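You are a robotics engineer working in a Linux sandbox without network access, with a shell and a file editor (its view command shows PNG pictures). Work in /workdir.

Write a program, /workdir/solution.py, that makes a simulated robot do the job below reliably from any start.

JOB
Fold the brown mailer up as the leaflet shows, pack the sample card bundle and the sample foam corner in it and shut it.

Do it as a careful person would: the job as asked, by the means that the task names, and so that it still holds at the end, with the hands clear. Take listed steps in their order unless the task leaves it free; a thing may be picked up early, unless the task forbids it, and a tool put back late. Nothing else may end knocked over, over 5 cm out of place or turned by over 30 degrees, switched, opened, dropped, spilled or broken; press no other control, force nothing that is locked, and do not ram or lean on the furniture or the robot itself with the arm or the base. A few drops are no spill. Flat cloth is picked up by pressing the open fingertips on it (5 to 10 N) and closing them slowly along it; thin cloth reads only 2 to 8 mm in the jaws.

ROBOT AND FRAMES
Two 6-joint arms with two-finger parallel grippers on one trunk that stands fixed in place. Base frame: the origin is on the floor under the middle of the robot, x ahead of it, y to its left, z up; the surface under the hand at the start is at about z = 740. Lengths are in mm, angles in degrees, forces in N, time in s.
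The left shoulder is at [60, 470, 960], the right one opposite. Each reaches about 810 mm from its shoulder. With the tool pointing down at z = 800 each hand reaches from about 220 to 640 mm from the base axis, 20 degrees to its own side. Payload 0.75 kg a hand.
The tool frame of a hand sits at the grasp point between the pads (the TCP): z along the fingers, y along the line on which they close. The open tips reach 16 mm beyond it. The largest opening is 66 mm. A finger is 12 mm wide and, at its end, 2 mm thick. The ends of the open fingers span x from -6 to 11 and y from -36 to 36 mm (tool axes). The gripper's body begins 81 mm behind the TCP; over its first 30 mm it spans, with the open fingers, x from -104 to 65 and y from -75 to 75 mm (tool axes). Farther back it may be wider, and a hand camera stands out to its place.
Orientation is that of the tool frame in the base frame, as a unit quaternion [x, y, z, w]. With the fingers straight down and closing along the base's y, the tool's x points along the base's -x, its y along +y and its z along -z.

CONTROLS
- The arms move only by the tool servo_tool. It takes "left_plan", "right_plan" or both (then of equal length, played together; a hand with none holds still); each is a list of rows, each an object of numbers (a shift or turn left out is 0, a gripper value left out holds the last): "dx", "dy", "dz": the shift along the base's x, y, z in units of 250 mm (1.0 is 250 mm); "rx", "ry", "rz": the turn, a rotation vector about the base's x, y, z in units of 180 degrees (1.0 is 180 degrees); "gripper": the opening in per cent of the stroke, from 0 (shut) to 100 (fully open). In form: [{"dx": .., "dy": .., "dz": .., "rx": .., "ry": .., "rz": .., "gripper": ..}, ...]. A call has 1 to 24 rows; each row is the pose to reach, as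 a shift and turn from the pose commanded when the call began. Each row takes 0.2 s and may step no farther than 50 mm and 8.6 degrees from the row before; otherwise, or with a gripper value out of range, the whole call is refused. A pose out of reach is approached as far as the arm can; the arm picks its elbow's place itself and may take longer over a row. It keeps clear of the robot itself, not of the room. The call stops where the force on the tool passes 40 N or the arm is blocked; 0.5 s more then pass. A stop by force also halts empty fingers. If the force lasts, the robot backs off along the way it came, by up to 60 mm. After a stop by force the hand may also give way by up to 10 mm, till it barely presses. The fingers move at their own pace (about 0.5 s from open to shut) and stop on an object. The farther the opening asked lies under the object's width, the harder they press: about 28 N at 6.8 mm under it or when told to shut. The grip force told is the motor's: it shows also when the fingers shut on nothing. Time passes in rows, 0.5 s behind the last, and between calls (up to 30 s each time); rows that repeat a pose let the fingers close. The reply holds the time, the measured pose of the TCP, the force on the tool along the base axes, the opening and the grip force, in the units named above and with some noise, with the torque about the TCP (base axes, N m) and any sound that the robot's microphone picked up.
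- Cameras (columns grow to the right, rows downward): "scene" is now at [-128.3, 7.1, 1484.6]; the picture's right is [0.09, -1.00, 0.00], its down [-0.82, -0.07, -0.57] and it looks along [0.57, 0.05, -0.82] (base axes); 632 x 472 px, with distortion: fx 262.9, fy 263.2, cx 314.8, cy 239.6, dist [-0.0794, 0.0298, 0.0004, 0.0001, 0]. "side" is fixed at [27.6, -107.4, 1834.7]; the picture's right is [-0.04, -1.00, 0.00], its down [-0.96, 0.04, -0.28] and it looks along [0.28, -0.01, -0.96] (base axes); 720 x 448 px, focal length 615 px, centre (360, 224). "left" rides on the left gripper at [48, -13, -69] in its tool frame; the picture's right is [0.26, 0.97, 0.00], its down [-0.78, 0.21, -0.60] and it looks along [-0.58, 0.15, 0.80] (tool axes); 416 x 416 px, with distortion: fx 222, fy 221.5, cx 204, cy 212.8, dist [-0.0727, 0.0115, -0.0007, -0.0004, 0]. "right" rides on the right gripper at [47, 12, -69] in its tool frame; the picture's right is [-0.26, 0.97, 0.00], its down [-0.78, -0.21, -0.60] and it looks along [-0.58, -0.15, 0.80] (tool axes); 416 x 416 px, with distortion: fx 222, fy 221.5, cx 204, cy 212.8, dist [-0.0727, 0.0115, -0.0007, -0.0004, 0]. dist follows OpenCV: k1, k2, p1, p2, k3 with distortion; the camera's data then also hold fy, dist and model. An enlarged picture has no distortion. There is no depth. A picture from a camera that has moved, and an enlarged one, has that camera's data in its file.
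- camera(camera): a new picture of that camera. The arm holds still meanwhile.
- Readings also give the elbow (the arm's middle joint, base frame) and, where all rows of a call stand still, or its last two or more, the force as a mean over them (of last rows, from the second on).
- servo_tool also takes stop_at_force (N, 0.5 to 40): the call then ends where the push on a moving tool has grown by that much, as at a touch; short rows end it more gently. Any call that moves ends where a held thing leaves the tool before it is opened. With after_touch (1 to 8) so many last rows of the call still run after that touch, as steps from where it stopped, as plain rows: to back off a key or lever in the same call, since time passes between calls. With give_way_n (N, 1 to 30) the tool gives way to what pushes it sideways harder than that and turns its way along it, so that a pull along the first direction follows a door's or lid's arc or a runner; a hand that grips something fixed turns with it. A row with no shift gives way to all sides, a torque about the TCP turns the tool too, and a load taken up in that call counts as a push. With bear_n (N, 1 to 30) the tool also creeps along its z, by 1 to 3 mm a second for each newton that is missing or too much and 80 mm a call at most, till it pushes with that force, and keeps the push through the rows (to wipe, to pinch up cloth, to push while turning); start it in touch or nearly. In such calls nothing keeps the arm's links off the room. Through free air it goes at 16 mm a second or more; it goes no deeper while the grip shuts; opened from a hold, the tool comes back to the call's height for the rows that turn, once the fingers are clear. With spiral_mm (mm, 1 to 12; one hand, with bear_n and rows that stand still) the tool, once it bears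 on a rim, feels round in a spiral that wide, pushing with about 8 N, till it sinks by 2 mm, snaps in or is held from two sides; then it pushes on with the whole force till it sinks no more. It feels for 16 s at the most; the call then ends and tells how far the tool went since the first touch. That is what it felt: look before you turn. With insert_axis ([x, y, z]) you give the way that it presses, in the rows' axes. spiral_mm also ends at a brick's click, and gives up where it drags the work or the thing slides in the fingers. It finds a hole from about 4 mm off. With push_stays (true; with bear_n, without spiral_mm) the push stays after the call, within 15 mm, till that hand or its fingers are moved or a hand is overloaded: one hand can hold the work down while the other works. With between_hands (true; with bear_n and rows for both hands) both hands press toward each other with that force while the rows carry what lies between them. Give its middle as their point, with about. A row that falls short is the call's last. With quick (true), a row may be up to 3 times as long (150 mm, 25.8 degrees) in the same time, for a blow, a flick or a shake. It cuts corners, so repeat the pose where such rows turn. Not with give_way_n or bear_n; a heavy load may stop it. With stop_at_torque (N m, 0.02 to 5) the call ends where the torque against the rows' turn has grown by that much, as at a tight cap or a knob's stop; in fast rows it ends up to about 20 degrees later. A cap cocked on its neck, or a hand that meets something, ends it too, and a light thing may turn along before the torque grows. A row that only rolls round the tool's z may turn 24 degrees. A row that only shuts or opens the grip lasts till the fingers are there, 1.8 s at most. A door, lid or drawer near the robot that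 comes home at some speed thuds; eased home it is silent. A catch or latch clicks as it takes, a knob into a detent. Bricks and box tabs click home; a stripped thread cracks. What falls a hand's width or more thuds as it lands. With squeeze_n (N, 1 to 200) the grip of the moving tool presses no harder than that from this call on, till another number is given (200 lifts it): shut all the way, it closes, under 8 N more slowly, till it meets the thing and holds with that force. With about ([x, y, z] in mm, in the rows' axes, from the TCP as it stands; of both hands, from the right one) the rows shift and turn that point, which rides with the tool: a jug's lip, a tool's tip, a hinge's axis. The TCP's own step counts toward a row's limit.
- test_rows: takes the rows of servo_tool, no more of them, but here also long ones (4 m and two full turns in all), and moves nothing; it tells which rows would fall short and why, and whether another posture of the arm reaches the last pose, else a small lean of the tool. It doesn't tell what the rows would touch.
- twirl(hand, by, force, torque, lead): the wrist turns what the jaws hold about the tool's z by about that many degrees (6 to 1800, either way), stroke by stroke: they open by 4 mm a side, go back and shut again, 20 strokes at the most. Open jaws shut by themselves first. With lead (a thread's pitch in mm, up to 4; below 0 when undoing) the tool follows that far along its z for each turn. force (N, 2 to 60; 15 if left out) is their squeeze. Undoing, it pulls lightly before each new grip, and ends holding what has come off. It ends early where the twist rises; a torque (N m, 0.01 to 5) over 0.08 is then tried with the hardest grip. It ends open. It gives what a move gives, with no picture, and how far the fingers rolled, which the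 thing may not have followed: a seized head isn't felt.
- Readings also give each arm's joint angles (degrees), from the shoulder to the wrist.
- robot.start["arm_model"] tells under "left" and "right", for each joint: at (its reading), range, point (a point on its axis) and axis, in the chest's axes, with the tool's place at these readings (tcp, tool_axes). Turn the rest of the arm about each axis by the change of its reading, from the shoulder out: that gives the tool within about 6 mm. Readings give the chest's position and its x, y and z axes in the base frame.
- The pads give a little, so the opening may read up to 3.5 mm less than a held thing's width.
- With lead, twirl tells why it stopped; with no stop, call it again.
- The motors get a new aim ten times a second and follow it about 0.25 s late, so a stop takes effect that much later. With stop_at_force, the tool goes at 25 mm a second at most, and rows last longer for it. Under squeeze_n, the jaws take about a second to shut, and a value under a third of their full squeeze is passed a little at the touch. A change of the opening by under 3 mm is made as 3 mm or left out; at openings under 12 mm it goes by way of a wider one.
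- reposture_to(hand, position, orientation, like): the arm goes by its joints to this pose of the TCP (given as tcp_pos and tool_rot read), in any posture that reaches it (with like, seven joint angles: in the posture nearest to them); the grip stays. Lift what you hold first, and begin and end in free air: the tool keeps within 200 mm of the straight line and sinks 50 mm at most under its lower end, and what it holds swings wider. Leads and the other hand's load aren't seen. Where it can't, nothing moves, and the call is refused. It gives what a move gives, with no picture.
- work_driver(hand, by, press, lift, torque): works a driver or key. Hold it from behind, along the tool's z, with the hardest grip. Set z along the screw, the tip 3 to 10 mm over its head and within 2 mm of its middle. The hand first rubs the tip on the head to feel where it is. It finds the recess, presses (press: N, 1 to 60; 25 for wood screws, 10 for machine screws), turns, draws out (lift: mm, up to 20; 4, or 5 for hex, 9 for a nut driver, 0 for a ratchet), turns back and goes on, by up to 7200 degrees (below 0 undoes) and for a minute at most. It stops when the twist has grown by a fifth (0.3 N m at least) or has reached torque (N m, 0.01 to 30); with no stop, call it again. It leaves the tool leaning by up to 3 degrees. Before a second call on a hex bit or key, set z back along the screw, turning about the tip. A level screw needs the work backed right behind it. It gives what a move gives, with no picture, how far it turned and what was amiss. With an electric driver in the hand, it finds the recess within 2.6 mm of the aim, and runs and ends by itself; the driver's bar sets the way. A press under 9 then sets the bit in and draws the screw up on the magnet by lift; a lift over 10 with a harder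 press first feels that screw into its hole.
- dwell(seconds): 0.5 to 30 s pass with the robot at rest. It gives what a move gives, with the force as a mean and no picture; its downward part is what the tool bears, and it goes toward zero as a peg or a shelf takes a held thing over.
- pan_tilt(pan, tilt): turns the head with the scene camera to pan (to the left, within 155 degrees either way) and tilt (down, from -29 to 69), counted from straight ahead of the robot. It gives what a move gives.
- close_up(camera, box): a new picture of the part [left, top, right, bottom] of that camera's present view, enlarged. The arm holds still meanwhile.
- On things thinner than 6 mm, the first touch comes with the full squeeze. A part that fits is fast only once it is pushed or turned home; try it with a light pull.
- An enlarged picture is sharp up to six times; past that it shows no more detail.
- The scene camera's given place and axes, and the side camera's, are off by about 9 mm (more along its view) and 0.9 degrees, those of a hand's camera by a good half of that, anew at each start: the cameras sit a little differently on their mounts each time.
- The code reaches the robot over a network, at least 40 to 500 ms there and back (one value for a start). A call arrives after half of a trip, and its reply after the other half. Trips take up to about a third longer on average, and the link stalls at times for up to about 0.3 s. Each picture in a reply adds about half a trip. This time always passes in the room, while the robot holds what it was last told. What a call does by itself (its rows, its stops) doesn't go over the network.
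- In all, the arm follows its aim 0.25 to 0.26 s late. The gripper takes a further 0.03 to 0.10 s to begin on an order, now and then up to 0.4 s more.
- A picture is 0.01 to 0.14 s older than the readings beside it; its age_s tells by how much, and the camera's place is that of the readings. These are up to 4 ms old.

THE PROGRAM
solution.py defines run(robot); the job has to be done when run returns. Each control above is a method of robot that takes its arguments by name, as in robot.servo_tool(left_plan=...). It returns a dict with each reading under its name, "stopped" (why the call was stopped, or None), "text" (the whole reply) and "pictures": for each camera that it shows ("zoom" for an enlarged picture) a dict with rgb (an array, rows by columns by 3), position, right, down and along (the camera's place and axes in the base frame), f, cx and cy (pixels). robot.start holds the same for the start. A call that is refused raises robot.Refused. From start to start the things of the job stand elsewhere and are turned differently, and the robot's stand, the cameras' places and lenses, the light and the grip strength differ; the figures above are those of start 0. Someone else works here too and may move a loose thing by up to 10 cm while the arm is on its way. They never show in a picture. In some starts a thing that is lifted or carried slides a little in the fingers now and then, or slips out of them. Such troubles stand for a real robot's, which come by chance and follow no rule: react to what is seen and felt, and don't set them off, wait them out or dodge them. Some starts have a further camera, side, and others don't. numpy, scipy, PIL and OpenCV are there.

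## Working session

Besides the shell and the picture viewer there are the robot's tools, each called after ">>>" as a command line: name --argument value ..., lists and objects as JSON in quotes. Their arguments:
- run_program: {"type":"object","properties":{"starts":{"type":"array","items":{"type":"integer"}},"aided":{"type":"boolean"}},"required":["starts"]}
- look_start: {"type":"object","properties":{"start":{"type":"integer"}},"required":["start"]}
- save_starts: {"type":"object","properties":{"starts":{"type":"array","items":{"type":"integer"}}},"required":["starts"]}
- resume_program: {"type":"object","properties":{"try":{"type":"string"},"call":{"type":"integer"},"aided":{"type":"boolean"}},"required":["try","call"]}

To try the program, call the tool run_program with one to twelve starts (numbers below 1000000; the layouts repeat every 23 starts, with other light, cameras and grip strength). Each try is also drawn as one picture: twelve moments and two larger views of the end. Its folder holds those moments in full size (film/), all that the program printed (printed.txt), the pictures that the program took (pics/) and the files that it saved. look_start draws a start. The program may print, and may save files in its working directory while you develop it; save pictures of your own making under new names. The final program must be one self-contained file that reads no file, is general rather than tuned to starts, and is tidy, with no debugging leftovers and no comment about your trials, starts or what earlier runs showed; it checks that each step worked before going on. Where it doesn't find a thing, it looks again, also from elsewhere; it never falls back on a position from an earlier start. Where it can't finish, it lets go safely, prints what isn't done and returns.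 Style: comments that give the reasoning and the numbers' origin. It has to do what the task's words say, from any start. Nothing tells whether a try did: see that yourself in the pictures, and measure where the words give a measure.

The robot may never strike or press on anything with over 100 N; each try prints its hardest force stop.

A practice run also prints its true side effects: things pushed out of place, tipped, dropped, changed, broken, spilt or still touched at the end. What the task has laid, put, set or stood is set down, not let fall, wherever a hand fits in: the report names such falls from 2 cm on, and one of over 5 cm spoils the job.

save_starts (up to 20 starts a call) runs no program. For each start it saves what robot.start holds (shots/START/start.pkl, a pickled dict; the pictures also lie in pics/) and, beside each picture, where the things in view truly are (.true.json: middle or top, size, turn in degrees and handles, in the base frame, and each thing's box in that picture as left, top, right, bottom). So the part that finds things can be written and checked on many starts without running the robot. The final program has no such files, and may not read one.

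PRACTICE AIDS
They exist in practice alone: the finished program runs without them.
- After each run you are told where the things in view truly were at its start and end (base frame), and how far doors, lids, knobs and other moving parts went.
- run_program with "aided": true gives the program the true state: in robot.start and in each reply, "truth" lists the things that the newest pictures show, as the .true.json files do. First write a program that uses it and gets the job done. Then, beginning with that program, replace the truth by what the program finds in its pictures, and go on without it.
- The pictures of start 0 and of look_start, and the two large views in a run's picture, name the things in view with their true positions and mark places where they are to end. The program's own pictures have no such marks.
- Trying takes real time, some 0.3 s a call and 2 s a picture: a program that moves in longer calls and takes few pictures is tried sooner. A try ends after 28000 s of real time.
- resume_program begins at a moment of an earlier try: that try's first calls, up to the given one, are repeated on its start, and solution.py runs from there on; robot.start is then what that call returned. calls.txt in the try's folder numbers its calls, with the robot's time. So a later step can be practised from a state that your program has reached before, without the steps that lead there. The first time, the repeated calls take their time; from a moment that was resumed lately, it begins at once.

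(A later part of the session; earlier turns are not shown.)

View /workdir/runs/116_start244/film.png

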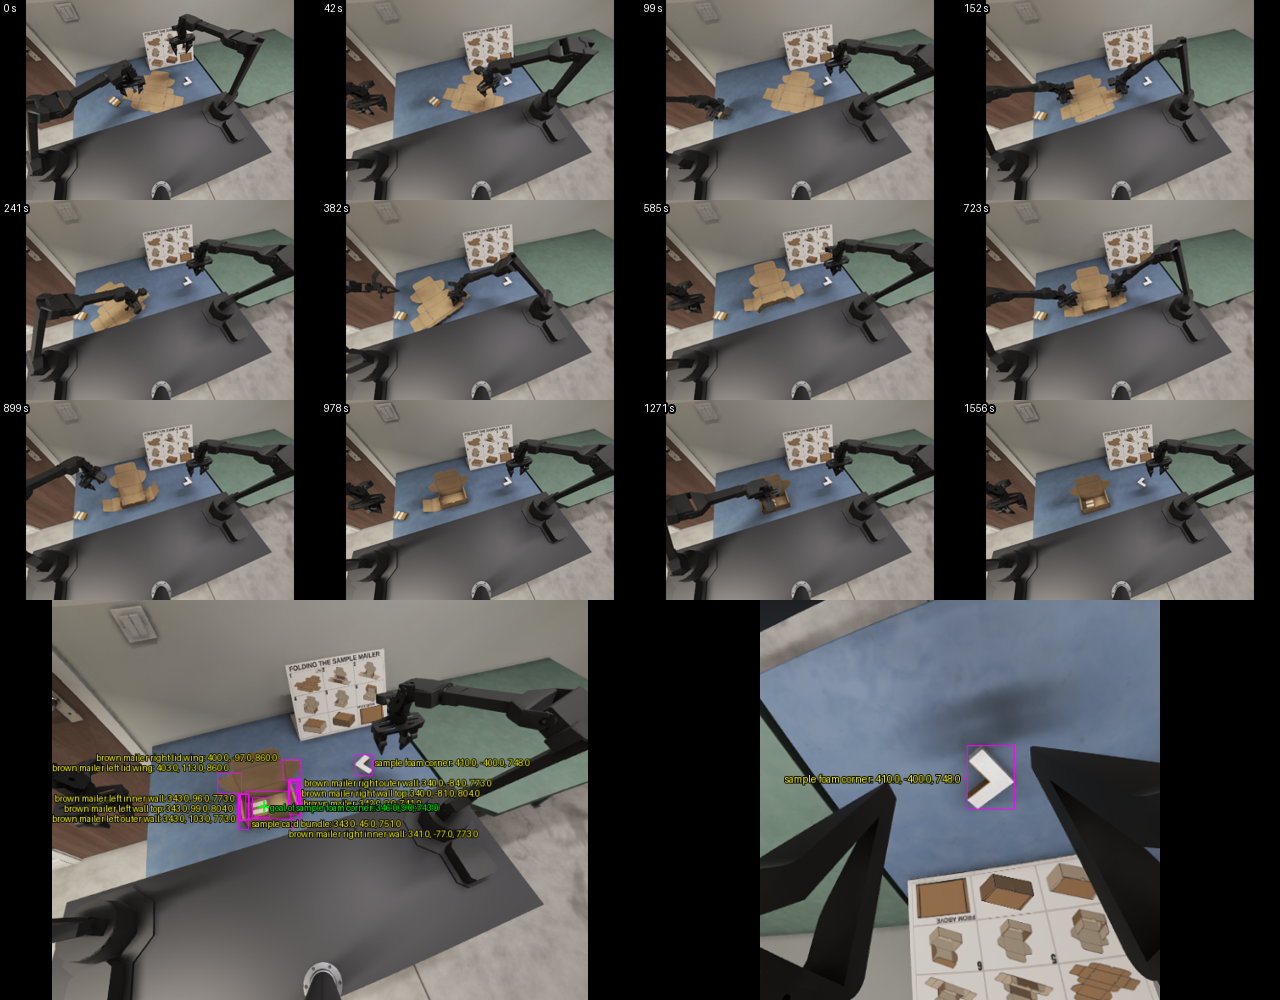

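View /workdir/runs/116_start247/film.png

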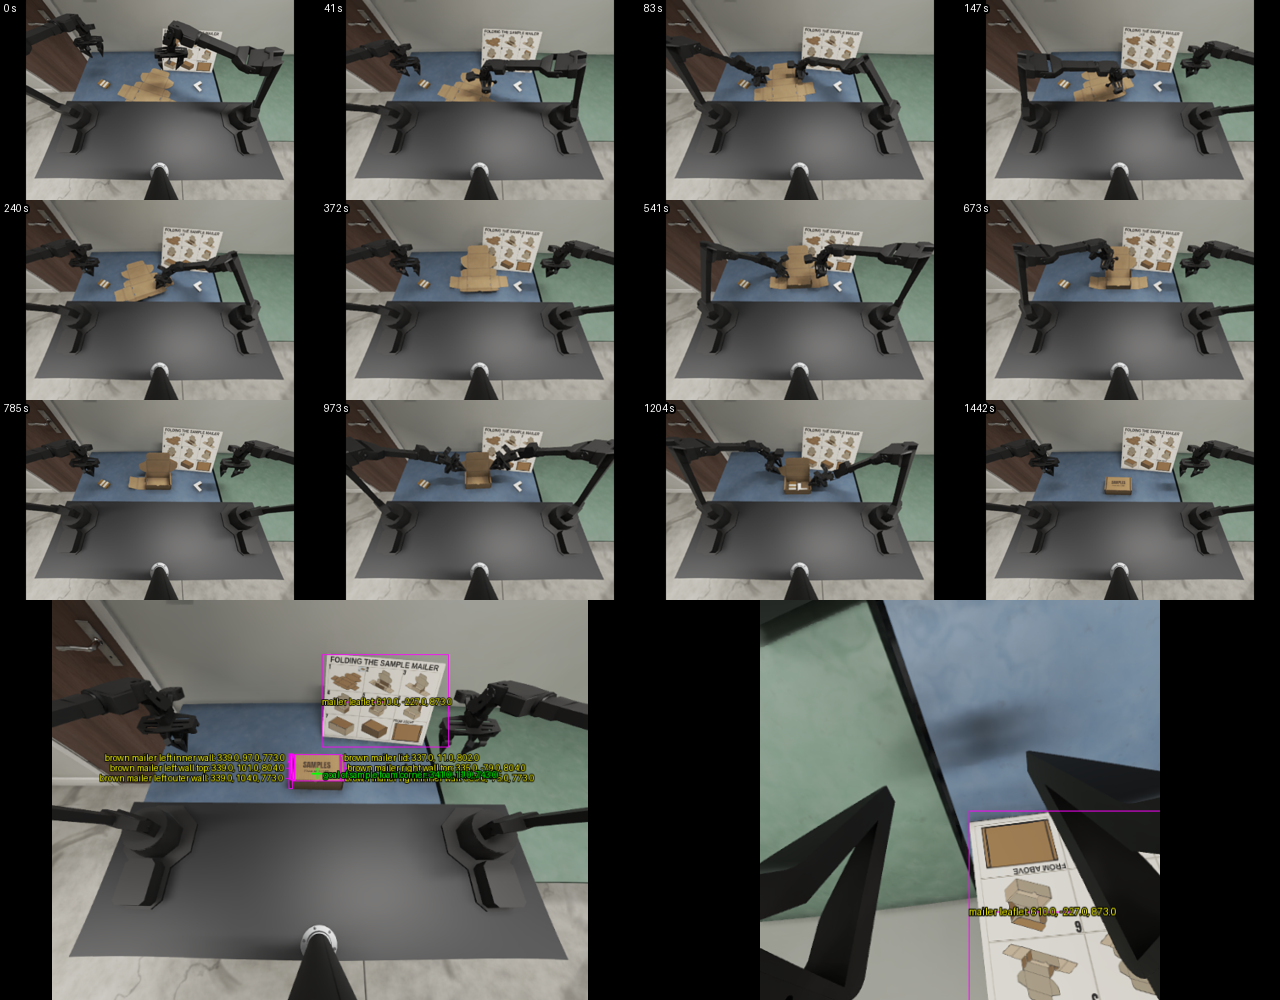

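```bash
cd /workdir; cat src/i_pack.py
```

```text
# ---------------------------------------------------------------- packing
class Grip:
    """A way to take a thing and lay it in the box: the spot gripped, in the thing's own frame, and where it goes."""

    def __init__(self, spot, place, turn):
        self.spot, self.place, self.turn = np.array([*spot, 0.0]), place, turn

    def axes(self, lean):
        """In the box the fingers close along X, and the hand leans forward to keep its camera off the lid."""
        return yawed(-self.turn) @ aim([0, lean, -1], [0, 1, 0])


LEAN = 0.28                          # tangent of that lean
# For each thing: its hand, the width gripped, the squeeze (foam dents from 7 N on) and the two grips that fit the box,
# whose floor is 168 by 110 mm. The foam corner is taken by one of its legs.
PACKING = {'card bundle': ('left', 52, 14, [Grip((0, 0), (-24, 0), 0), Grip((0, 0), (-24, 0), 180)]),
           'foam corner': ('right', 24, 7, [Grip((-23, 10), (33, -7), 0), Grip((10, -23), (33, 6), -90)])}
SURE = 0.66                          # a picture of the thing matches better than this; anything else matches worse
LIKELY = 0.55                        # enough close by, where the fingers hide a part and nothing else is in question


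class Packer(Folder):
    """Finds the card bundle and the foam corner, moves them out of the way and lays them in the box."""

    def glances(self, name):
        """The best match for a thing in one look after another.

        First the scene camera looks over the whole table and then closely at the best match, a second time with the
        arms standing aside. After that the hands' cameras look down on each part of the table in turn.
        """
        for _ in range(2):
            view = self.close_up(np.array([[x, y, 0] for x in (220, 700) for y in (-520, 520)]))
            near = find_thing(view, name, np.array([450, 0, 0]), (230, 540)).middle
            view = self.close_up(near + [[x, y, 0] for x in (-90, 90) for y in (-90, 90)])
            yield find_thing(view, name, near, (21, 21))
            self.swing(**{hand: Way(REST[hand] + [-40, -130 * SIDE[hand], 60], DOWN) for hand in HANDS})
        self.rest(*HANDS)
        for hand in (PACKING[name][0], OTHER[PACKING[name][0]]):
            for y in -SIDE[hand] * np.array([200, 420]):
                self.swing(**{hand: Way([300, y, 290], DOWN, OPEN)})      # over the upright lid's 235 mm
                view = self.hand_view(hand)
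                self.rest(hand)
                yield find_thing(view, name, np.array([430, y, 0]), (200, 240))

    def find(self, name):
        return next((thing for thing in self.glances(name) if thing.match > SURE), None)

    @staticmethod
    def grip_way(thing, grip, lean, lift, opening=None, push=(0, 0, 0)):
        """With no lift, the finger ends are 4 mm over the table, so they just clear the box's floor too."""
        R = yawed(thing.yaw) @ grip.axes(lean)
        return Way(thing.world(grip.spot) + (4 + lift) * UP - R @ TIP, R, opening, push)

    def haul(self, thing, goal, grip, lean):
        """The easiest way from one place of a thing to another, 14 mm over the table: its margin and its poses.

        The thing may be turned either way round, and evenly or mostly toward the end.
        """
        hand, shift, options = PACKING[thing.name][0], goal.middle - thing.middle, []
        short = wrap(goal.yaw - thing.yaw)
        for turn, delay in itertools.product((short, short - 360 * np.sign(short)), (1, 2.5)):
            count = int(max(abs(turn) / 8, np.linalg.norm(shift) / 30, 2))
            places = [Thing(thing.name, *(thing.middle + part * shift)[:2], thing.yaw + turn * part ** delay)
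                      for part in np.linspace(0, 1, count + 1)]
            ways = [self.grip_way(place, grip, lean, 14) for place in places]
            margin = self.comfort(hand, [self.grip_way(thing, grip, lean, 0)] + ways)
            options.append((margin - abs(turn) / 60 - delay / 2, ways))
        return max(options, key=lambda option: option[0])

    def holds(self, name):
        """Whether the jaws' opening fits the thing; foam may be squashed to less than half."""
        hand, width = PACKING[name][:2]
        return 0.4 * width < self.arm[hand].width < width + 5

    def pick(self, thing, grip, lean):
        """Grips a thing on the table after a last look from the hand; False if it has gone or is not in the jaws."""
        hand, width, squeeze, _ = PACKING[thing.name]
        above = Grip((0, 0), grip.place, grip.turn)      # from over its middle, no finger hides the thing
        self.swing(**{hand: self.grip_way(thing, above, lean, 130, OPEN)})
        self.go(hand, self.grip_way(thing, above, lean, 60))
        seen = find_thing(self.hand_view(hand), thing.name, thing.middle, (30, 30), looks=hues)
        turn = wrap(seen.yaw - thing.yaw, 180 if thing.name == 'card bundle' else 360)
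        self.say('pick', thing.name, seen.middle - thing.middle, turn, seen.match)
        if seen.match < LIKELY or np.linalg.norm(seen.middle - thing.middle) > 20 or abs(turn) > 15:
            return False
        thing.middle, thing.yaw = seen.middle, thing.yaw + turn
        self.go(hand, self.grip_way(thing, grip, lean, 40))
        self.settle(hand, self.grip_way(thing, grip, lean, 22, min(OPEN, width + 22)), 1.2)
        self.touch(hand, self.grip_way(thing, grip, lean, 0))
        self.touch(hand, self.grip_way(thing, grip, lean, 0, 0), squeeze_n=squeeze)
        self.say('gripped', self.arm[hand].width, self.where(hand))
        return self.holds(thing.name)

    def carry(self, name, ways, step=25):
        """Takes a thing along; False if it has left the jaws or has met something. A little sliding does no harm."""
        hand = PACKING[name][0]
        for _ in range(3):
            arrived = self.go(hand, *ways, step=step, free=False, carrying=True)
            if arrived or not self.holds(name) or 'left the tool' not in self.stopped:
                return arrived and self.holds(name)
            ways = ways[np.argmin([np.linalg.norm(way.p - self.arm[hand].pose()[0]) for way in ways]):]
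        return False

    def set_down(self, thing, grip, lean, opening):
        """Lowers what the hand holds onto the table or the box's floor and opens; False if it did not get there."""
        hand = PACKING[thing.name][0]
        self.carry(thing.name, [self.grip_way(thing, grip, lean, 2, push=-2 * UP)], 9)
        self.say('down', self.arm[hand].width, self.where(hand))
        if self.where(hand)[2] > THICK + 2:          # it stands on something
            return False
        self.shift(hand, 0 * UP, opening, free=False)
        self.shift(hand, 25 * UP, free=False, step=9, squeeze_n=200)
        return True

    def bring(self, thing, goal, grip, lean):
        """Carries a thing low over the table, where a slip is no fall, and lays it down; True if it got there."""
        return (self.pick(thing, grip, lean) and self.carry(thing.name, self.haul(thing, goal, grip, lean)[1])
                and self.set_down(goal, grip, lean, OPEN))

    def lift_off(self, hand):
        """Straight up from whatever the hand did, sideways out from before the lid, and to rest."""
        if self.where(hand)[2] < 100:
            self.shift(hand, 3 * UP, OPEN, free=False, squeeze_n=200)
            self.shift(hand, (115 - self.where(hand)[2]) * UP, free=False, step=20)
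        if abs(self.where(hand)[0]) < 200:
            self.shift(hand, [0, min(-50 - self.where(hand)[1], 0), 10])
            self.shift(hand, [SIDE[hand] * 240 - self.where(hand)[0], 0, 0])
        self.rest(hand)

    def free_spots(self, thing, keep_off):
        """The nearest few spots on the thing's side of the table that are clear of some points and of the leaflet."""
        s = -SIDE[PACKING[thing.name][0]]
        spots = np.array([(x, s * y, 0) for x in range(290, 600, 40) for y in range(200, 520, 40)], float)
        # The thing reaches 52 mm from its middle; the rest of each gap is room for the hand.
        room = np.array([min(np.linalg.norm((keep_off - spot)[:, :2], axis=1).min() - 105,
                             self.room.off_leaflet(spot) - 120, depth_in(self.room.table, spot)[0] - 65, 0)
                         for spot in spots])
        handy = np.array([380, s * 400, 0])          # before its arm's shoulder
        cost = np.linalg.norm(spots - thing.middle, axis=1) + np.linalg.norm(spots - handy, axis=1) - 10 * room
        return spots[np.argsort(cost)[:4], :2]

    def park(self, thing, keep_off):
        """Lays a thing down on the handiest free spot, turned so that it is easy to take again."""
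        hand, _, _, grips = PACKING[thing.name]
        options = []
        for lean, grip, spot in itertools.product((LEAN, 0.6, -0.3), grips, self.free_spots(thing, keep_off)):
            # The hand's camera points forward and outward, 60 degrees from where it points in the box.
            goal = Thing(thing.name, *spot, grip.turn - 90 - 60 * SIDE[hand])
            options.append((min(self.haul(thing, goal, grip, lean)[0], 10) - 2 * (lean != LEAN), goal, grip, lean))
        margin, goal, grip, lean = max(options, key=lambda option: option[0])
        self.say('park', thing.name, margin, goal.middle, lean)
        if margin < -12:
            raise Failed(f'the {thing.name} is out of reach')
        self.bring(thing, goal, grip, lean)
        self.lift_off(hand)

    def put_aside(self, name, keep_off):
        """Moves a thing if it lies within 40 mm of where the mailer will be; on a crowded table less must do."""
        for gap in (40, 8, 8, 8, 8, 8):
            thing = self.find(name)
            if thing is None:
                raise Failed(f'the {name} was not found')
            if np.linalg.norm((keep_off[:, None] - thing.corners())[..., :2], axis=2).min() > gap:
                return
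            self.park(thing, keep_off)
        raise Failed(f'the {name} could not be put out of the way')

    def in_box(self, name, place, turn):
        """A thing as it would lie at a place given in the mailer's frame."""
        return Thing(name, *self.mailer.world([*place, 0])[:2], self.mailer.yaw + turn)

    def load(self, thing, station):
        """One attempt to lay a thing in the box, which belongs at the station; True if it was let go there."""
        name = thing.name
        hand, width, _, grips = PACKING[name]
        stops = [(self.in_box(name, (SIDE[hand] * 200, 0), grip.turn), grip) for grip in grips]
        margin, beside, grip = max(((self.haul(thing, *stop, LEAN)[0], *stop) for stop in stops),
                                   key=lambda option: option[0])
        self.say('load', name, margin)
        crowded = np.abs(self.mailer.local(thing.corners())[:, 0]).min() < HALF_X + 35
        if crowded:                                  # no finger fits between the two, so the box is slid off it
            box = self.mailer
            self.drag(Mailer(box.x, box.y + 60 * np.sign(box.y - thing.middle[1]), box.yaw))
        if crowded or margin < -5:
            self.park(thing, station.world([[x, y, 0] for x in (-230, 0, 230) for y in (-60, 60)]))
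            return False
        # A thing may slide in the jaws on its way, so it is gripped afresh beside the box before it goes over the wall.
        if self.bring(thing, beside, grip, LEAN) and self.pick(beside, grip, LEAN):
            self.look()
            goal = self.in_box(name, grip.place, grip.turn)
            # At this height it clears the wall's 65 mm even if it hangs by its upper edge.
            high = [self.grip_way(place, grip, LEAN, 84) for place in (beside, goal)]
            if self.carry(name, high):
                self.note('over')
                if self.set_down(goal, grip, LEAN, width + 7):
                    self.shift(hand, 75 * UP, step=20)
                    return True
            if self.holds(name):                     # something is in the way: back to the table, so that nothing falls
                self.shift(hand, max(90 - self.where(hand)[2], 0) * UP, free=False)
                if self.carry(name, high[:1]):
                    self.set_down(beside, grip, LEAN, OPEN)
        self.lift_off(hand)
        return False

    def inspect(self, name):
        """Looks for a thing in the box with its hand's camera, coming from the front to stay off the lid."""
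        hand = PACKING[name][0]
        s, R = SIDE[hand], aim([0, LEAN, -1], [0, 1, 0])
        if abs(self.where(hand)[0]) > 100:
            self.swing(**{hand: self.way([s * 230, -50, 115], R, OPEN)})
            self.go(hand, self.way([s * 20, -50, 115], R))
        self.go(hand, self.way([s * 20, -12, 105], R, OPEN))
        thing = find_thing(self.hand_view(hand), name, self.mailer.world([0, 0, 0]), (66, 66),
                           top=THICK + BOARD, ground=CARD, looks=hues)
        self.say('inspected', self.mailer.local(thing.middle), wrap(thing.yaw - self.mailer.yaw), thing.match)
        return thing

    def is_inside(self, thing):
        """The walls' inner faces are 84 and 55 mm from the middle; the picture may be 7 mm off."""
        return thing.match > LIKELY and (np.abs(self.mailer.local(thing.corners())[:, :2]) < [92, 62]).all()

    def pack(self, name, station):
        """Gets a thing into the box, which belongs at the station, and returns it as seen there from the hand."""
        for _ in range(7):
            self.look()
            self.place(station, 25)
            thing = self.find(name)
            if thing and not self.is_inside(thing) and not self.load(thing, station):
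                continue
            thing = self.inspect(name)
            if self.is_inside(thing):
                return thing
            self.lift_off(PACKING[name][0])
        raise Failed(f'the {name} is not in the box')

    def make_room(self, bundle):
        """Pushes the bundle to the left of X = -30, off the foam's place; the open fingers could not put it there."""
        def at(x, z):
            return self.way([x, np.clip(Y, -8, 3), z], aim([0, LEAN, -1], [0, 1, 0]), 0)

        for _ in range(3):
            X, Y, _ = self.mailer.local(bundle.middle)
            self.go('left', at(X + 42, 100), at(X + 42, 30))
            self.touch('left', at(X + 42, 9), at(-12, 9))
            self.note('pushed')
            self.touch('left', at(-4, 12))
            self.go('left', at(-4, 110))
            bundle = self.inspect(bundle.name)
            if not self.is_inside(bundle) or self.mailer.local(bundle.middle)[0] < -30:
                return
```

```bash
cd /workdir; sed -n 585,640p runs/116_start244/calls.txt | cut -c1-220; cat runs/116_start244/printed.txt; cat dev/dry.py; cat dev/mk.sh
```

```text
585 1280.2 s servo_tool
586 1280.7 s camera
587 1282.2 s servo_tool
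588 1284.4 s servo_tool
589 1290.1 s servo_tool
590 1292.0 s servo_tool
591 1292.5 s close_up
592 1293.3 s close_up
593 1294.3 s close_up
594 1300.5 s servo_tool
595 1301.8 s servo_tool
596 1302.2 s camera
597 1303.8 s servo_tool
598 1305.4 s servo_tool
599 1306.5 s servo_tool
600 1307.7 s servo_tool
601 1308.8 s servo_tool
602 1310.5 s servo_tool
603 1313.2 s servo_tool
604 1319.0 s servo_tool
605 1324.8 s servo_tool
606 1326.3 s servo_tool
607 1327.6 s servo_tool
608 1329.2 s servo_tool
609 1330.7 s servo_tool
610 1331.9 s servo_tool
611 1333.6 s servo_tool
612 1339.3 s servo_tool
613 1339.7 s close_up
614 1340.7 s close_up
615 1341.8 s close_up
616 1349.9 s servo_tool
617 1351.2 s servo_tool
618 1351.6 s camera
619 1353.0 s servo_tool
620 1354.2 s servo_tool
621 1355.3 s servo_tool
622 1356.4 s servo_tool
623 1358.1 s servo_tool
624 1360.7 s servo_tool
625 1362.8 s servo_tool
626 1364.6 s servo_tool
627 1366.2 s servo_tool
628 1367.8 s servo_tool
629 1368.9 s servo_tool
630 1370.5 s servo_tool
631 1376.3 s servo_tool
632 1376.7 s close_up
633 1377.5 s close_up
634 1378.6 s close_up
635 1386.7 s servo_tool
636 1388.0 s servo_tool
637 1388.4 s camera
638 1389.8 s servo_tool
639 1390.9 s servo_tool
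640 1392.6 s servo_tool
Stopped: the foam corner is not in the box. Not done: packing the card bundle and the foam corner, folding the wings and the flap in, shutting the lid.
import sys,os,runpy; sys.path.insert(0,'/workdir/dev')
import devjob
os.makedirs('/tmp/dry',exist_ok=True); os.chdir('/tmp/dry')
runpy.run_path('/workdir/solution.py')['run'](devjob.Dry())
#!/bin/bash
# mk.sh "args of go"
printf "import sys; sys.path.insert(0,'/workdir/dev')\nfrom go import *\ndef run(robot): go(robot,$1)\n" > /workdir/solution.py
```

```bash
cd /workdir; cat src/g_hands.py src/j_job.py
```

```text
# ---------------------------------------------------------------- simple moves
def finger(R, toward, opening):
    """The end of the finger that lies toward a direction, in the tool frame."""
    return TIP + [0, np.sign(R[:, 1] @ toward) * opening / 2, 0]


class Hands(Cell):
    """Moves that the steps of the job are made of; places are in the mailer's frame."""

    def way(self, point, R, opening=None, tip=TIP, push=(0, 0, 0)):
        """The Way that puts a point of the tool, by default the middle between the finger ends, at a place."""
        R = self.mailer.axes @ R
        return Way(self.mailer.world(point) - R @ tip, R, opening, self.mailer.axes @ push)

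    def where(self, hand, tip=TIP):
        p, R = self.arm[hand].pose()
        return self.mailer.local(p + R @ tip)

    def comfort(self, hand, ways, mailers=None):
        """The worst margin along some poses, up to 30; below zero they are awkward, and at -inf out of reach.

        It is in mm to the room and the mailer, and in degrees to a straight wrist, a straight or doubled-up elbow and
        the limits of the two rolling joints.
        """
        arm, worst = self.arm[hand], 30
        edges = [edge_points(m, self.overview.position)[0][::3] for m in mailers or [self.mailer]]
        q = arm.posture(ways[0].p, ways[0].R)
        for way, near in zip(ways, itertools.cycle(edges)):
            q = None if q is None else arm.solve(way.p, way.R, q)
            if q is None:
                return -np.inf
            angles = np.degrees(q)
            worst = min(worst, self.room.clearance(way) - 8, off_hand(way, near) - 14,
                        abs(angles[4]) - 8, angles[2] - 35, 152 - angles[2], 170 - np.abs(angles[[3, 5]]).max())
        return worst

    def go(self, hand, *ways, **options):
        return self.move({hand: ways}, **options)

    def touch(self, hand, *ways, step=6, turn=4, **options):
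        """A move in contact, at 30 mm a second: the robot's stops take a quarter of a second to act."""
        return self.move({hand: ways}, step=step, turn=turn, free=False, **options)

    def swing(self, **goals):
        """Takes hands through free air by their joints, never lower than the lower end of the way."""
        ways = {}
        for hand, goal in goals.items():
            arm = self.arm[hand]
            arm.trim = np.zeros(3)
            q = arm.posture(goal.p, goal.R)
            if q is None:
                raise Blocked(f'the {hand} arm does not reach {np.round(goal.p + TABLE)}')
            count = 1 + int(np.abs(q - arm.wanted).max() / np.radians(4.5))
            poses = [arm.pose(between_q) for between_q in np.linspace(arm.wanted, q, count + 1)]
            floor = min(poses[0][0][2], goal.p[2])
            ways[hand] = [Way([*p[:2], max(p[2], floor)], R, goal.opening) for p, R in poses[1:]]
        self.move(ways, step=48, turn=8.4)
        for hand, goal in goals.items():
            del self.arm[hand].trail[:-1]
            if not self.arm[hand].synced:
                self.reposture(hand, goal.p, goal.R)

    def shift(self, hand, by, opening=None, **options):
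        """Ends any push and moves straight from where the hand is."""
        arm = self.arm[hand]
        p, R = arm.pose()
        arm.wanted, arm.trim = arm.q, np.zeros(3)
        return self.go(hand, Way(p + self.mailer.axes @ by, R, opening), **options)

    def rest(self, *hands):
        """An upturned wrist has to pass through its singular place, which only the robot's own joint move can do."""
        upright = {hand: Way(REST[hand], DOWN) for hand in hands if self.arm[hand].q[4] > 0}
        if upright:
            self.swing(**upright)
        for hand in hands:
            if np.linalg.norm(self.arm[hand].pose()[0] - REST[hand]) > 8:
                self.reposture(hand, REST[hand], DOWN)

    def settle(self, hand, way, within=0.8):
        """Goes to a pose in free air and trims the aim until the fingertips stand over it."""
        arm = self.arm[hand]
        for attempt in range(4):
            self.go(hand, way, free=attempt == 0)
            p, R = arm.pose()
            miss = (way.p + way.R @ TIP - p - R @ TIP) * [1, 1, 0]
            if np.abs(miss).max() < within:
                break
            arm.trim = arm.trim + miss

    def follow(self, hand, *ways, step=9, give=20):
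        """A slow move against a light load: what the soft arm lags behind is added to its aim, up to give mm."""
        arm = self.arm[hand]
        for way in ways:
            for _ in range(3):
                self.touch(hand, way, step=step, turn=6)
                p, R = arm.pose()
                miss = way.p + way.R @ TIP - p - R @ TIP
                arm.trim = arm.trim + 0.7 * miss
                arm.trim *= give / max(give, np.linalg.norm(arm.trim))
                if np.linalg.norm(miss) < 3.5:
                    break

    def press(self, hand, way):
        """Comes down on a surface, lets the lagging arm catch up, and bears on it."""
        return self.touch(hand, *[Way(way.p, way.R, way.opening)] * 2, way, step=4)

    def hold(self, hand, point, R, force=20):
        """Pins the mailer to the table with the shut fingertips; 20 N hold it against the creases' few newtons."""
        point = np.array([*point, 2 * BOARD][:3])
        self.swing(**{hand: self.way(point - 50 * R[:, 2] + 75 * UP, R, 0)})
        self.go(hand, self.way(point + 12 * UP, R))
        self.press(hand, self.way(point, R, push=-force * UP))
        self.confirm()

    def confirm(self):
        """Someone may have moved the mailer while the hand was on its way; once it is pinned, it stays."""
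        before = self.mailer
        view = self.close_up(before.world([[x, y, 0] for x in (-260, 260) for y in (-130, 300)]))
        found = search_mailer(view, before, range(-24, 25, 4), 120)
        self.say('confirm', found.off(before)) if found.off(before) > 9 else 0
        if found.off(before) > 18:                   # two of the search's steps of 4 degrees
            self.mailer = found
            raise Moved('the mailer keeps being moved')

    def let_go(self, hand):
        """Lifts a hand that bears on the mailer, and draws it back along its fingers."""
        self.shift(hand, 12 * UP, step=6, free=False)
        back = -self.mailer.axes.T @ self.arm[hand].pose()[1][:, 2]
        self.shift(hand, 50 * back + 65 * UP)
# ---------------------------------------------------------------- the job
def swept(stations):
    """Points of the flat blank's outline as it is slid through some places."""
    corners = np.vstack([panel['outline'] for panel in PANELS.values()]) @ np.eye(2, 3)
    return np.vstack([a.toward(b, part).world(corners)
                      for a, b in zip(stations, stations[1:]) for part in np.linspace(0.15, 1, 7)])


class Job(Packer):
    """The steps of the job, each with its check and its repeats."""

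    def __init__(self, robot):
        super().__init__(robot)
        self.for_back = self.for_front = self.for_ears = self.for_box = None      # where the mailer is worked on

    def work_place(self, x, y, yaw, footholds):
        """The place nearest to x, y at which the fingertips find the table under the given spots of the mailer."""
        def cost(place):
            short = 6 - depth_in(self.room.table, place.world([(*spot, 0) for spot in footholds])).min()
            return 20 * max(short, 0) + 2 * abs(place.x - x) + abs(place.y - y)

        return min((Mailer(x + dx, y + dy, yaw) for dx in range(0, 31, 10) for dy in range(-100, 1, 10)), key=cost)

    def route(self, goal):
        """Places to slide the blank through so that its lid passes the leaflet."""
        start = self.mailer
        routes = [[goal]] + [[Mailer(start.x, y, yaw), goal]
                             for y in (goal.y, goal.y + 45) for yaw in (start.yaw, goal.yaw)]
        return max(routes, key=lambda route: min(self.room.off_leaflet(swept([start] + route)), 10) - 2 * len(route))

    def clear(self):
        """Takes both hands off the mailer and to rest."""
        for hand in HANDS:
            if self.arm[hand].push.any():
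                self.let_go(hand)
        self.rest(*HANDS)

    def attempt(self, act, place=None):
        """Does a step with the mailer in its place, anew if it was moved meanwhile, and takes the hands away.

        One stop may be the joints' friction; at the second the step is broken off. Returns whether it was carried out.
        """
        for _ in range(4):
            trouble, done, self.patience = None, False, 1
            try:
                if place:
                    self.place(place)
                done = act() is not False
            except (Moved, Blocked) as reason:
                trouble = reason
            self.patience = np.inf
            if trouble:
                self.say('TROUBLE', trouble)
                self.retreat()
            self.clear()
            if not isinstance(trouble, Moved):
                return done
            self.look()
        raise trouble

    def crease(self, name, least, expected, place, act, tries=4):
        """Works a crease, with the mailer in its place, until it is seen to stay folded by at least so much."""
        while self.mailer.folds[name] < least:
            if tries == 0:
                raise Failed(f'the {name} panel does not stay folded')
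            tries -= 1
            self.look(expected if self.attempt(act, place) else {}, [name])

    def loosen(self, name, least, most, hand, place, crease, outward, camera, span):
        """Lifts a flat panel toward most degrees, again and again, until it stays far enough up for a finger."""
        def act():
            tilt = min(54, most - max(self.mailer.folds[name], 0))      # keeps the hand's body 20 mm up
            self.first_lift(hand, self.grip_at(crease, outward, camera), span, tilt)

        self.crease(name, least, {name: least + 5}, place, act, 6)

    def make_space(self):
        """Chooses the work places and takes the two things out of the mailer's way to them.

        At these places both arms reach the parts in hand with the gripper clear of the robot's deck. For the back wall
        the mailer is turned so that the left arm gets behind the lid; later its front wall faces the robot.
        """
        self.for_back = self.work_place(338, 112, -65, [(60, -120), (-150, 178)])
        self.for_front = self.work_place(395, 10, -90, [(-232, -26), (232, -26), (-125, -95), (125, -95)])
        self.for_box = self.work_place(345, self.for_front.y, -90, [(-235, 0), (235, 0)])
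        self.for_ears = Mailer(self.for_box.x - 7, self.for_box.y, -94)
        lying = swept([self.mailer] + self.route(self.for_back))
        later = swept([self.for_back, self.for_front, self.for_box])
        for name in PACKING:
            self.put_aside(name, np.vstack([lying, later[later[:, 0] < 540]]))      # by then the lid is raised
        self.look()
        for place in self.route(self.for_back)[:-1]:
            self.place(place, 25)

    def raise_back_wall(self):
        def act():
            self.hold('right', (75, -41), aim([-0.75, 0, -1], [0, -1, 0]))
            if self.mailer.folds['back'] < 16:
                self.hook_lid()
            self.fold_back()

        # The front wall's first lift needs the room that the lid will take.
        self.loosen('front', 22, 68, 'left', self.for_back, (60, -HALF_Y), (0, -1), [-1, 0, 0], 63)
        self.loosen('left wing', 10, 45, 'left', self.for_back, (-82, 178), (-1, 0), [0, 1, 0], 56)
        # The lid's weight keeps the wall leaning until the side walls catch its ears.
        self.crease('back', 44, {'back': 58}, self.for_back, act)

    def raise_front_wall(self):
        def act():
            self.hold('right', (76, 20), aim([-0.75, 0.05, -1], [1, 0, 0]), 19)
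            if self.mailer.folds['front'] > 42 or self.raise_front('left'):
                self.overfold_front('left')

        # The first lifts of the inner walls need the room that the ears will take.
        for hand, s in SIDE.items():
            self.loosen(f'{hand} inner', 14, 60, hand, self.for_front, (s * 163.1, -26), (s, 0), [0, -1, 0], 63)
        # Leaning out by over 18 degrees, the wall would hold its ears too high for the side walls to roll over.
        expected = {'front': 84, 'left front ear': -30, 'right front ear': -30}
        self.crease('front', 72, expected, self.for_front, act)

    def fold_ear(self, hand, wall, spot, R):
        """Folds one ear while the other hand pins the base at a spot."""
        place, fold = (self.for_front, self.fold_front_ear) if wall == 'front' else (self.for_ears, self.fold_back_ear)

        def act():
            self.hold(OTHER[hand], spot, R)
            fold(hand)

        ear = f'{hand} {wall} ear'
        self.crease(ear, 68, {ear: 86}, place, act)

    def fold_ears(self):
        """The pinning hand keeps as far from the working one as the ears already folded allow."""
        from_left = aim([0.75, 0, -1], [-0.87, -0.5, 0])
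        self.fold_ear('left', 'front', (66, 5), aim([-0.7, 0, -1], [1, 0, 0]))
        self.fold_ear('right', 'front', (-75, 30), from_left)
        self.fold_ear('right', 'back', (-75, 30), from_left)
        self.fold_ear('left', 'back', (20, 0), aim([-0.2, 0, -1], [-1, 0, 0]))

    def lock_side(self, hand, roll):
        """Rolls a side wall in and seats its tabs, until it is seen to stay upright with the hands off."""
        outer, top, inner = (f'{hand} {part}' for part in ('outer', 'top', 'inner'))
        upright = dict.fromkeys((outer, top, inner, 'front', 'back', f'{hand} front ear', f'{hand} back ear'), 90)

        def act():
            # Under a wall that has sprung back there is no room for a finger to slide the mailer by.
            self.place(self.for_front, 12 if self.mailer.folds[top] < 20 else 40)
            roll()
            self.seat_side(hand)
            self.shift(hand, 0 * UP, OPEN)
            self.shift(hand, [0, -20, 90])

        for _ in range(5):
            # A wall that is not locked springs back, its top strip creased or not, and so does the back wall.
            back = min(self.mailer.folds['back'] + 8, 90)
            sprung = [{outer: 50, top: 39, inner: 71, 'back': back}, {outer: 50, top: 2, inner: 64, 'back': back}]
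            self.attempt(act)
            if self.look_among([upright, {}] + sprung, [f'{hand} wing']) is upright:
                # The tabs have caught; a push on the middle of the wall takes them right home.
                self.attempt(lambda: self.hold_wall(hand, -10, 24))
                self.look(upright)
                return
            self.look({}, [outer, 'back'])
        raise Failed(f'the {hand} wall is not locked')

    def lock_right_side(self):
        def lift():
            self.hold('left', (-12, 0), aim([0.22, 0, -1], [1, -0.2, 0]), 22)
            self.raise_side('right')

        def roll():
            # The back ear only goes into the wall if the back wall is held upright.
            self.clamp_ear('left')
            self.roll_side('right')
            self.shift('left', 0 * UP, 30)
            self.shift('left', [0, -25, 110])

        self.crease('right outer', 20, {'right outer': 34}, self.for_front, lift)
        self.look({}, ['back'])
        self.lock_side('right', roll)

    def lock_left_side(self):
        def roll():
            self.hold('right', (46, 2), aim([-0.22, 0.28, -1], [0, 1, 0]), 24)
            if self.mailer.folds['left outer'] < 12:
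                # The wing, which was bent to lift the lid by, would now be in the wall's way.
                if self.mailer.folds['left wing'] > 6:
                    self.turn_wing('left', -14, 0)
                self.raise_side('left')
                self.mailer = self.mailer.but({'left outer': 32})
            self.roll_side('left')
            # Up between the walls and out past the lid.
            self.shift('right', [4, 0, 14], step=6, free=False)
            self.shift('right', [25, -15, 75])
            self.shift('right', [60, -40, 20])

        self.lock_side('left', roll)

    def pack_both(self):
        self.place(self.for_box)
        self.make_room(self.pack('card bundle', self.for_box))
        self.lift_off('left')
        self.pack('foam corner', self.for_box)
        self.lift_off('right')

    def survey_lid(self, expected):
        """Measures the lid, its flap and its wings by their silhouettes; returns the scene camera's view.

        From the front a leaning lid looks like a folded flap, so the right hand's camera adds a view from the side.
        A wing that is folded far enough shows in neither, and keeps its expected angle unless it is seen to stand out.
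        """
        front = self.look(expected)
        self.swing(right=self.way([265, -10, 300], aim([-0.15, 0, -1], [1, 0, 0]), OPEN))
        side = self.hand_view('right')
        side = View(side.data, white_balance(side)).at(side.position, side.axes)
        self.rest('right')
        self.mailer = fit_lid([front, side], self.mailer)
        self.say('lid', *[self.mailer.folds[name] for name in carried('lid')])
        return front

    def crease_lid(self):
        """Does whatever is still to do until the lid stands upright with its wings and its flap folded in."""
        def upright():
            self.hold_edge('left', -10, 18)
            self.open_lid('right')

        def wing(hand):
            self.hold_wall(OTHER[hand], -20, 20)
            # Turned to 110 degrees, a wing springs back to 58, where the pinch can take it up.
            if self.mailer.folds[f'{hand} wing'] < 48 and not self.turn_wing(hand, 110, 58):
                return False
            pinched = self.pinch_wing(hand)
            if pinched and hand == 'left':           # the pinch steadies the lid for its flap
                self.touch('left', Way(*self.arm['left'].pose(), 0, -7 * UP))
                self.let_go('right')
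                self.fold_flap('right')
                self.rest('right')
            self.release_wing(hand)
            return pinched

        for _ in range(8):
            folds = self.mailer.folds
            # A wing short of a right angle would come down on the side wall instead of inside it.
            if folds['lid'] > 20:
                act, expected = upright, {}
            elif folds['right wing'] < 85:
                act, expected = functools.partial(wing, 'right'), {'right wing': 95}
            elif folds['left wing'] < 85 or folds['flap'] < 48:
                act, expected = functools.partial(wing, 'left'), {'left wing': 102}
            else:
                return
            self.survey_lid(expected if self.attempt(act, self.for_box) else {})
        raise Failed('the wings and the flap do not stay folded')

    def fold_wings(self):
        self.survey_lid({'left wing': 0, 'right wing': 0})
        self.crease_lid()

    def is_flush(self, view):
        """Shut, the top is one evenly lit plane right up to the front wall.

        The flap of a lid that is 6 mm ajar shows as a strip half as bright as the top.
        """
        top = [[(X, Y, 66) for X in range(-70, 71, 2)] for Y in range(-51, 47, 2)]
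        # A high percentile of each row passes over the print.
        rows = np.percentile(sample(view.bright, view.project(self.mailer.world(top))), 80, axis=1)
        self.say('flush?', rows.min() / rows.max())
        return rows.min() > 0.8 * rows.max()

    def shut(self):
        """Shuts the lid until it is seen to stay flush, with flap and wings inside, after the hands have left."""
        def tuck():
            self.hold_edge('left', -10, 18)
            self.shut_lid('right')

        tucked = False
        for _ in range(5):
            if tucked:                               # the flap is inside, so a push on the lid is all that is missing
                self.attempt(lambda: self.hold('right', (10, -30, 66), aim([-0.2, 0, -1], [1, 0, 0]), 14))
            else:
                self.crease_lid()
                self.attempt(tuck, self.for_box)
            view = self.survey_lid({'flap': 90})
            folds = self.mailer.folds
            tucked = folds['lid'] > 66 and min(folds[name] for name in carried('lid')[1:]) > 70
            if tucked and folds['lid'] > 84 and self.is_flush(view):
                return
        raise Failed('the lid is not shut')

    def steps(self):
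        return [('cal', 'finding the mailer', self.prepare),
                ('space', 'making room', self.make_space),
                ('back', 'raising the back wall', self.raise_back_wall),
                ('front', 'raising the front wall', self.raise_front_wall),
                ('ears', 'folding the ears in', self.fold_ears),
                ('right', 'locking the right wall', self.lock_right_side),
                ('left', 'locking the left wall', self.lock_left_side),
                ('packed', 'packing the card bundle and the foam corner', self.pack_both),
                ('wings', 'folding the wings and the flap in', self.fold_wings),
                ('shut', 'shutting the lid', self.shut)]

    def back_off(self):
        """Lets go by undoing the last moves, which also puts back what a hand carries, and takes the hands away."""
        self.patience = np.inf
        with contextlib.suppress(Failed, self.robot.Refused):
            self.retreat()
            self.clear()


def run(robot):
    job = Job(robot)
    steps = job.steps()
    for number, (_, _, step) in enumerate(steps):
        try:
            step()
        except Exception as reason:                  # whatever went wrong, the hands must not stay on the work
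            job.back_off()
            print(f'Stopped: {reason}. Not done:', ', '.join(title for _, title, _ in steps[number:]) + '.')
            return
    print('The mailer is folded, packed and shut.')
```

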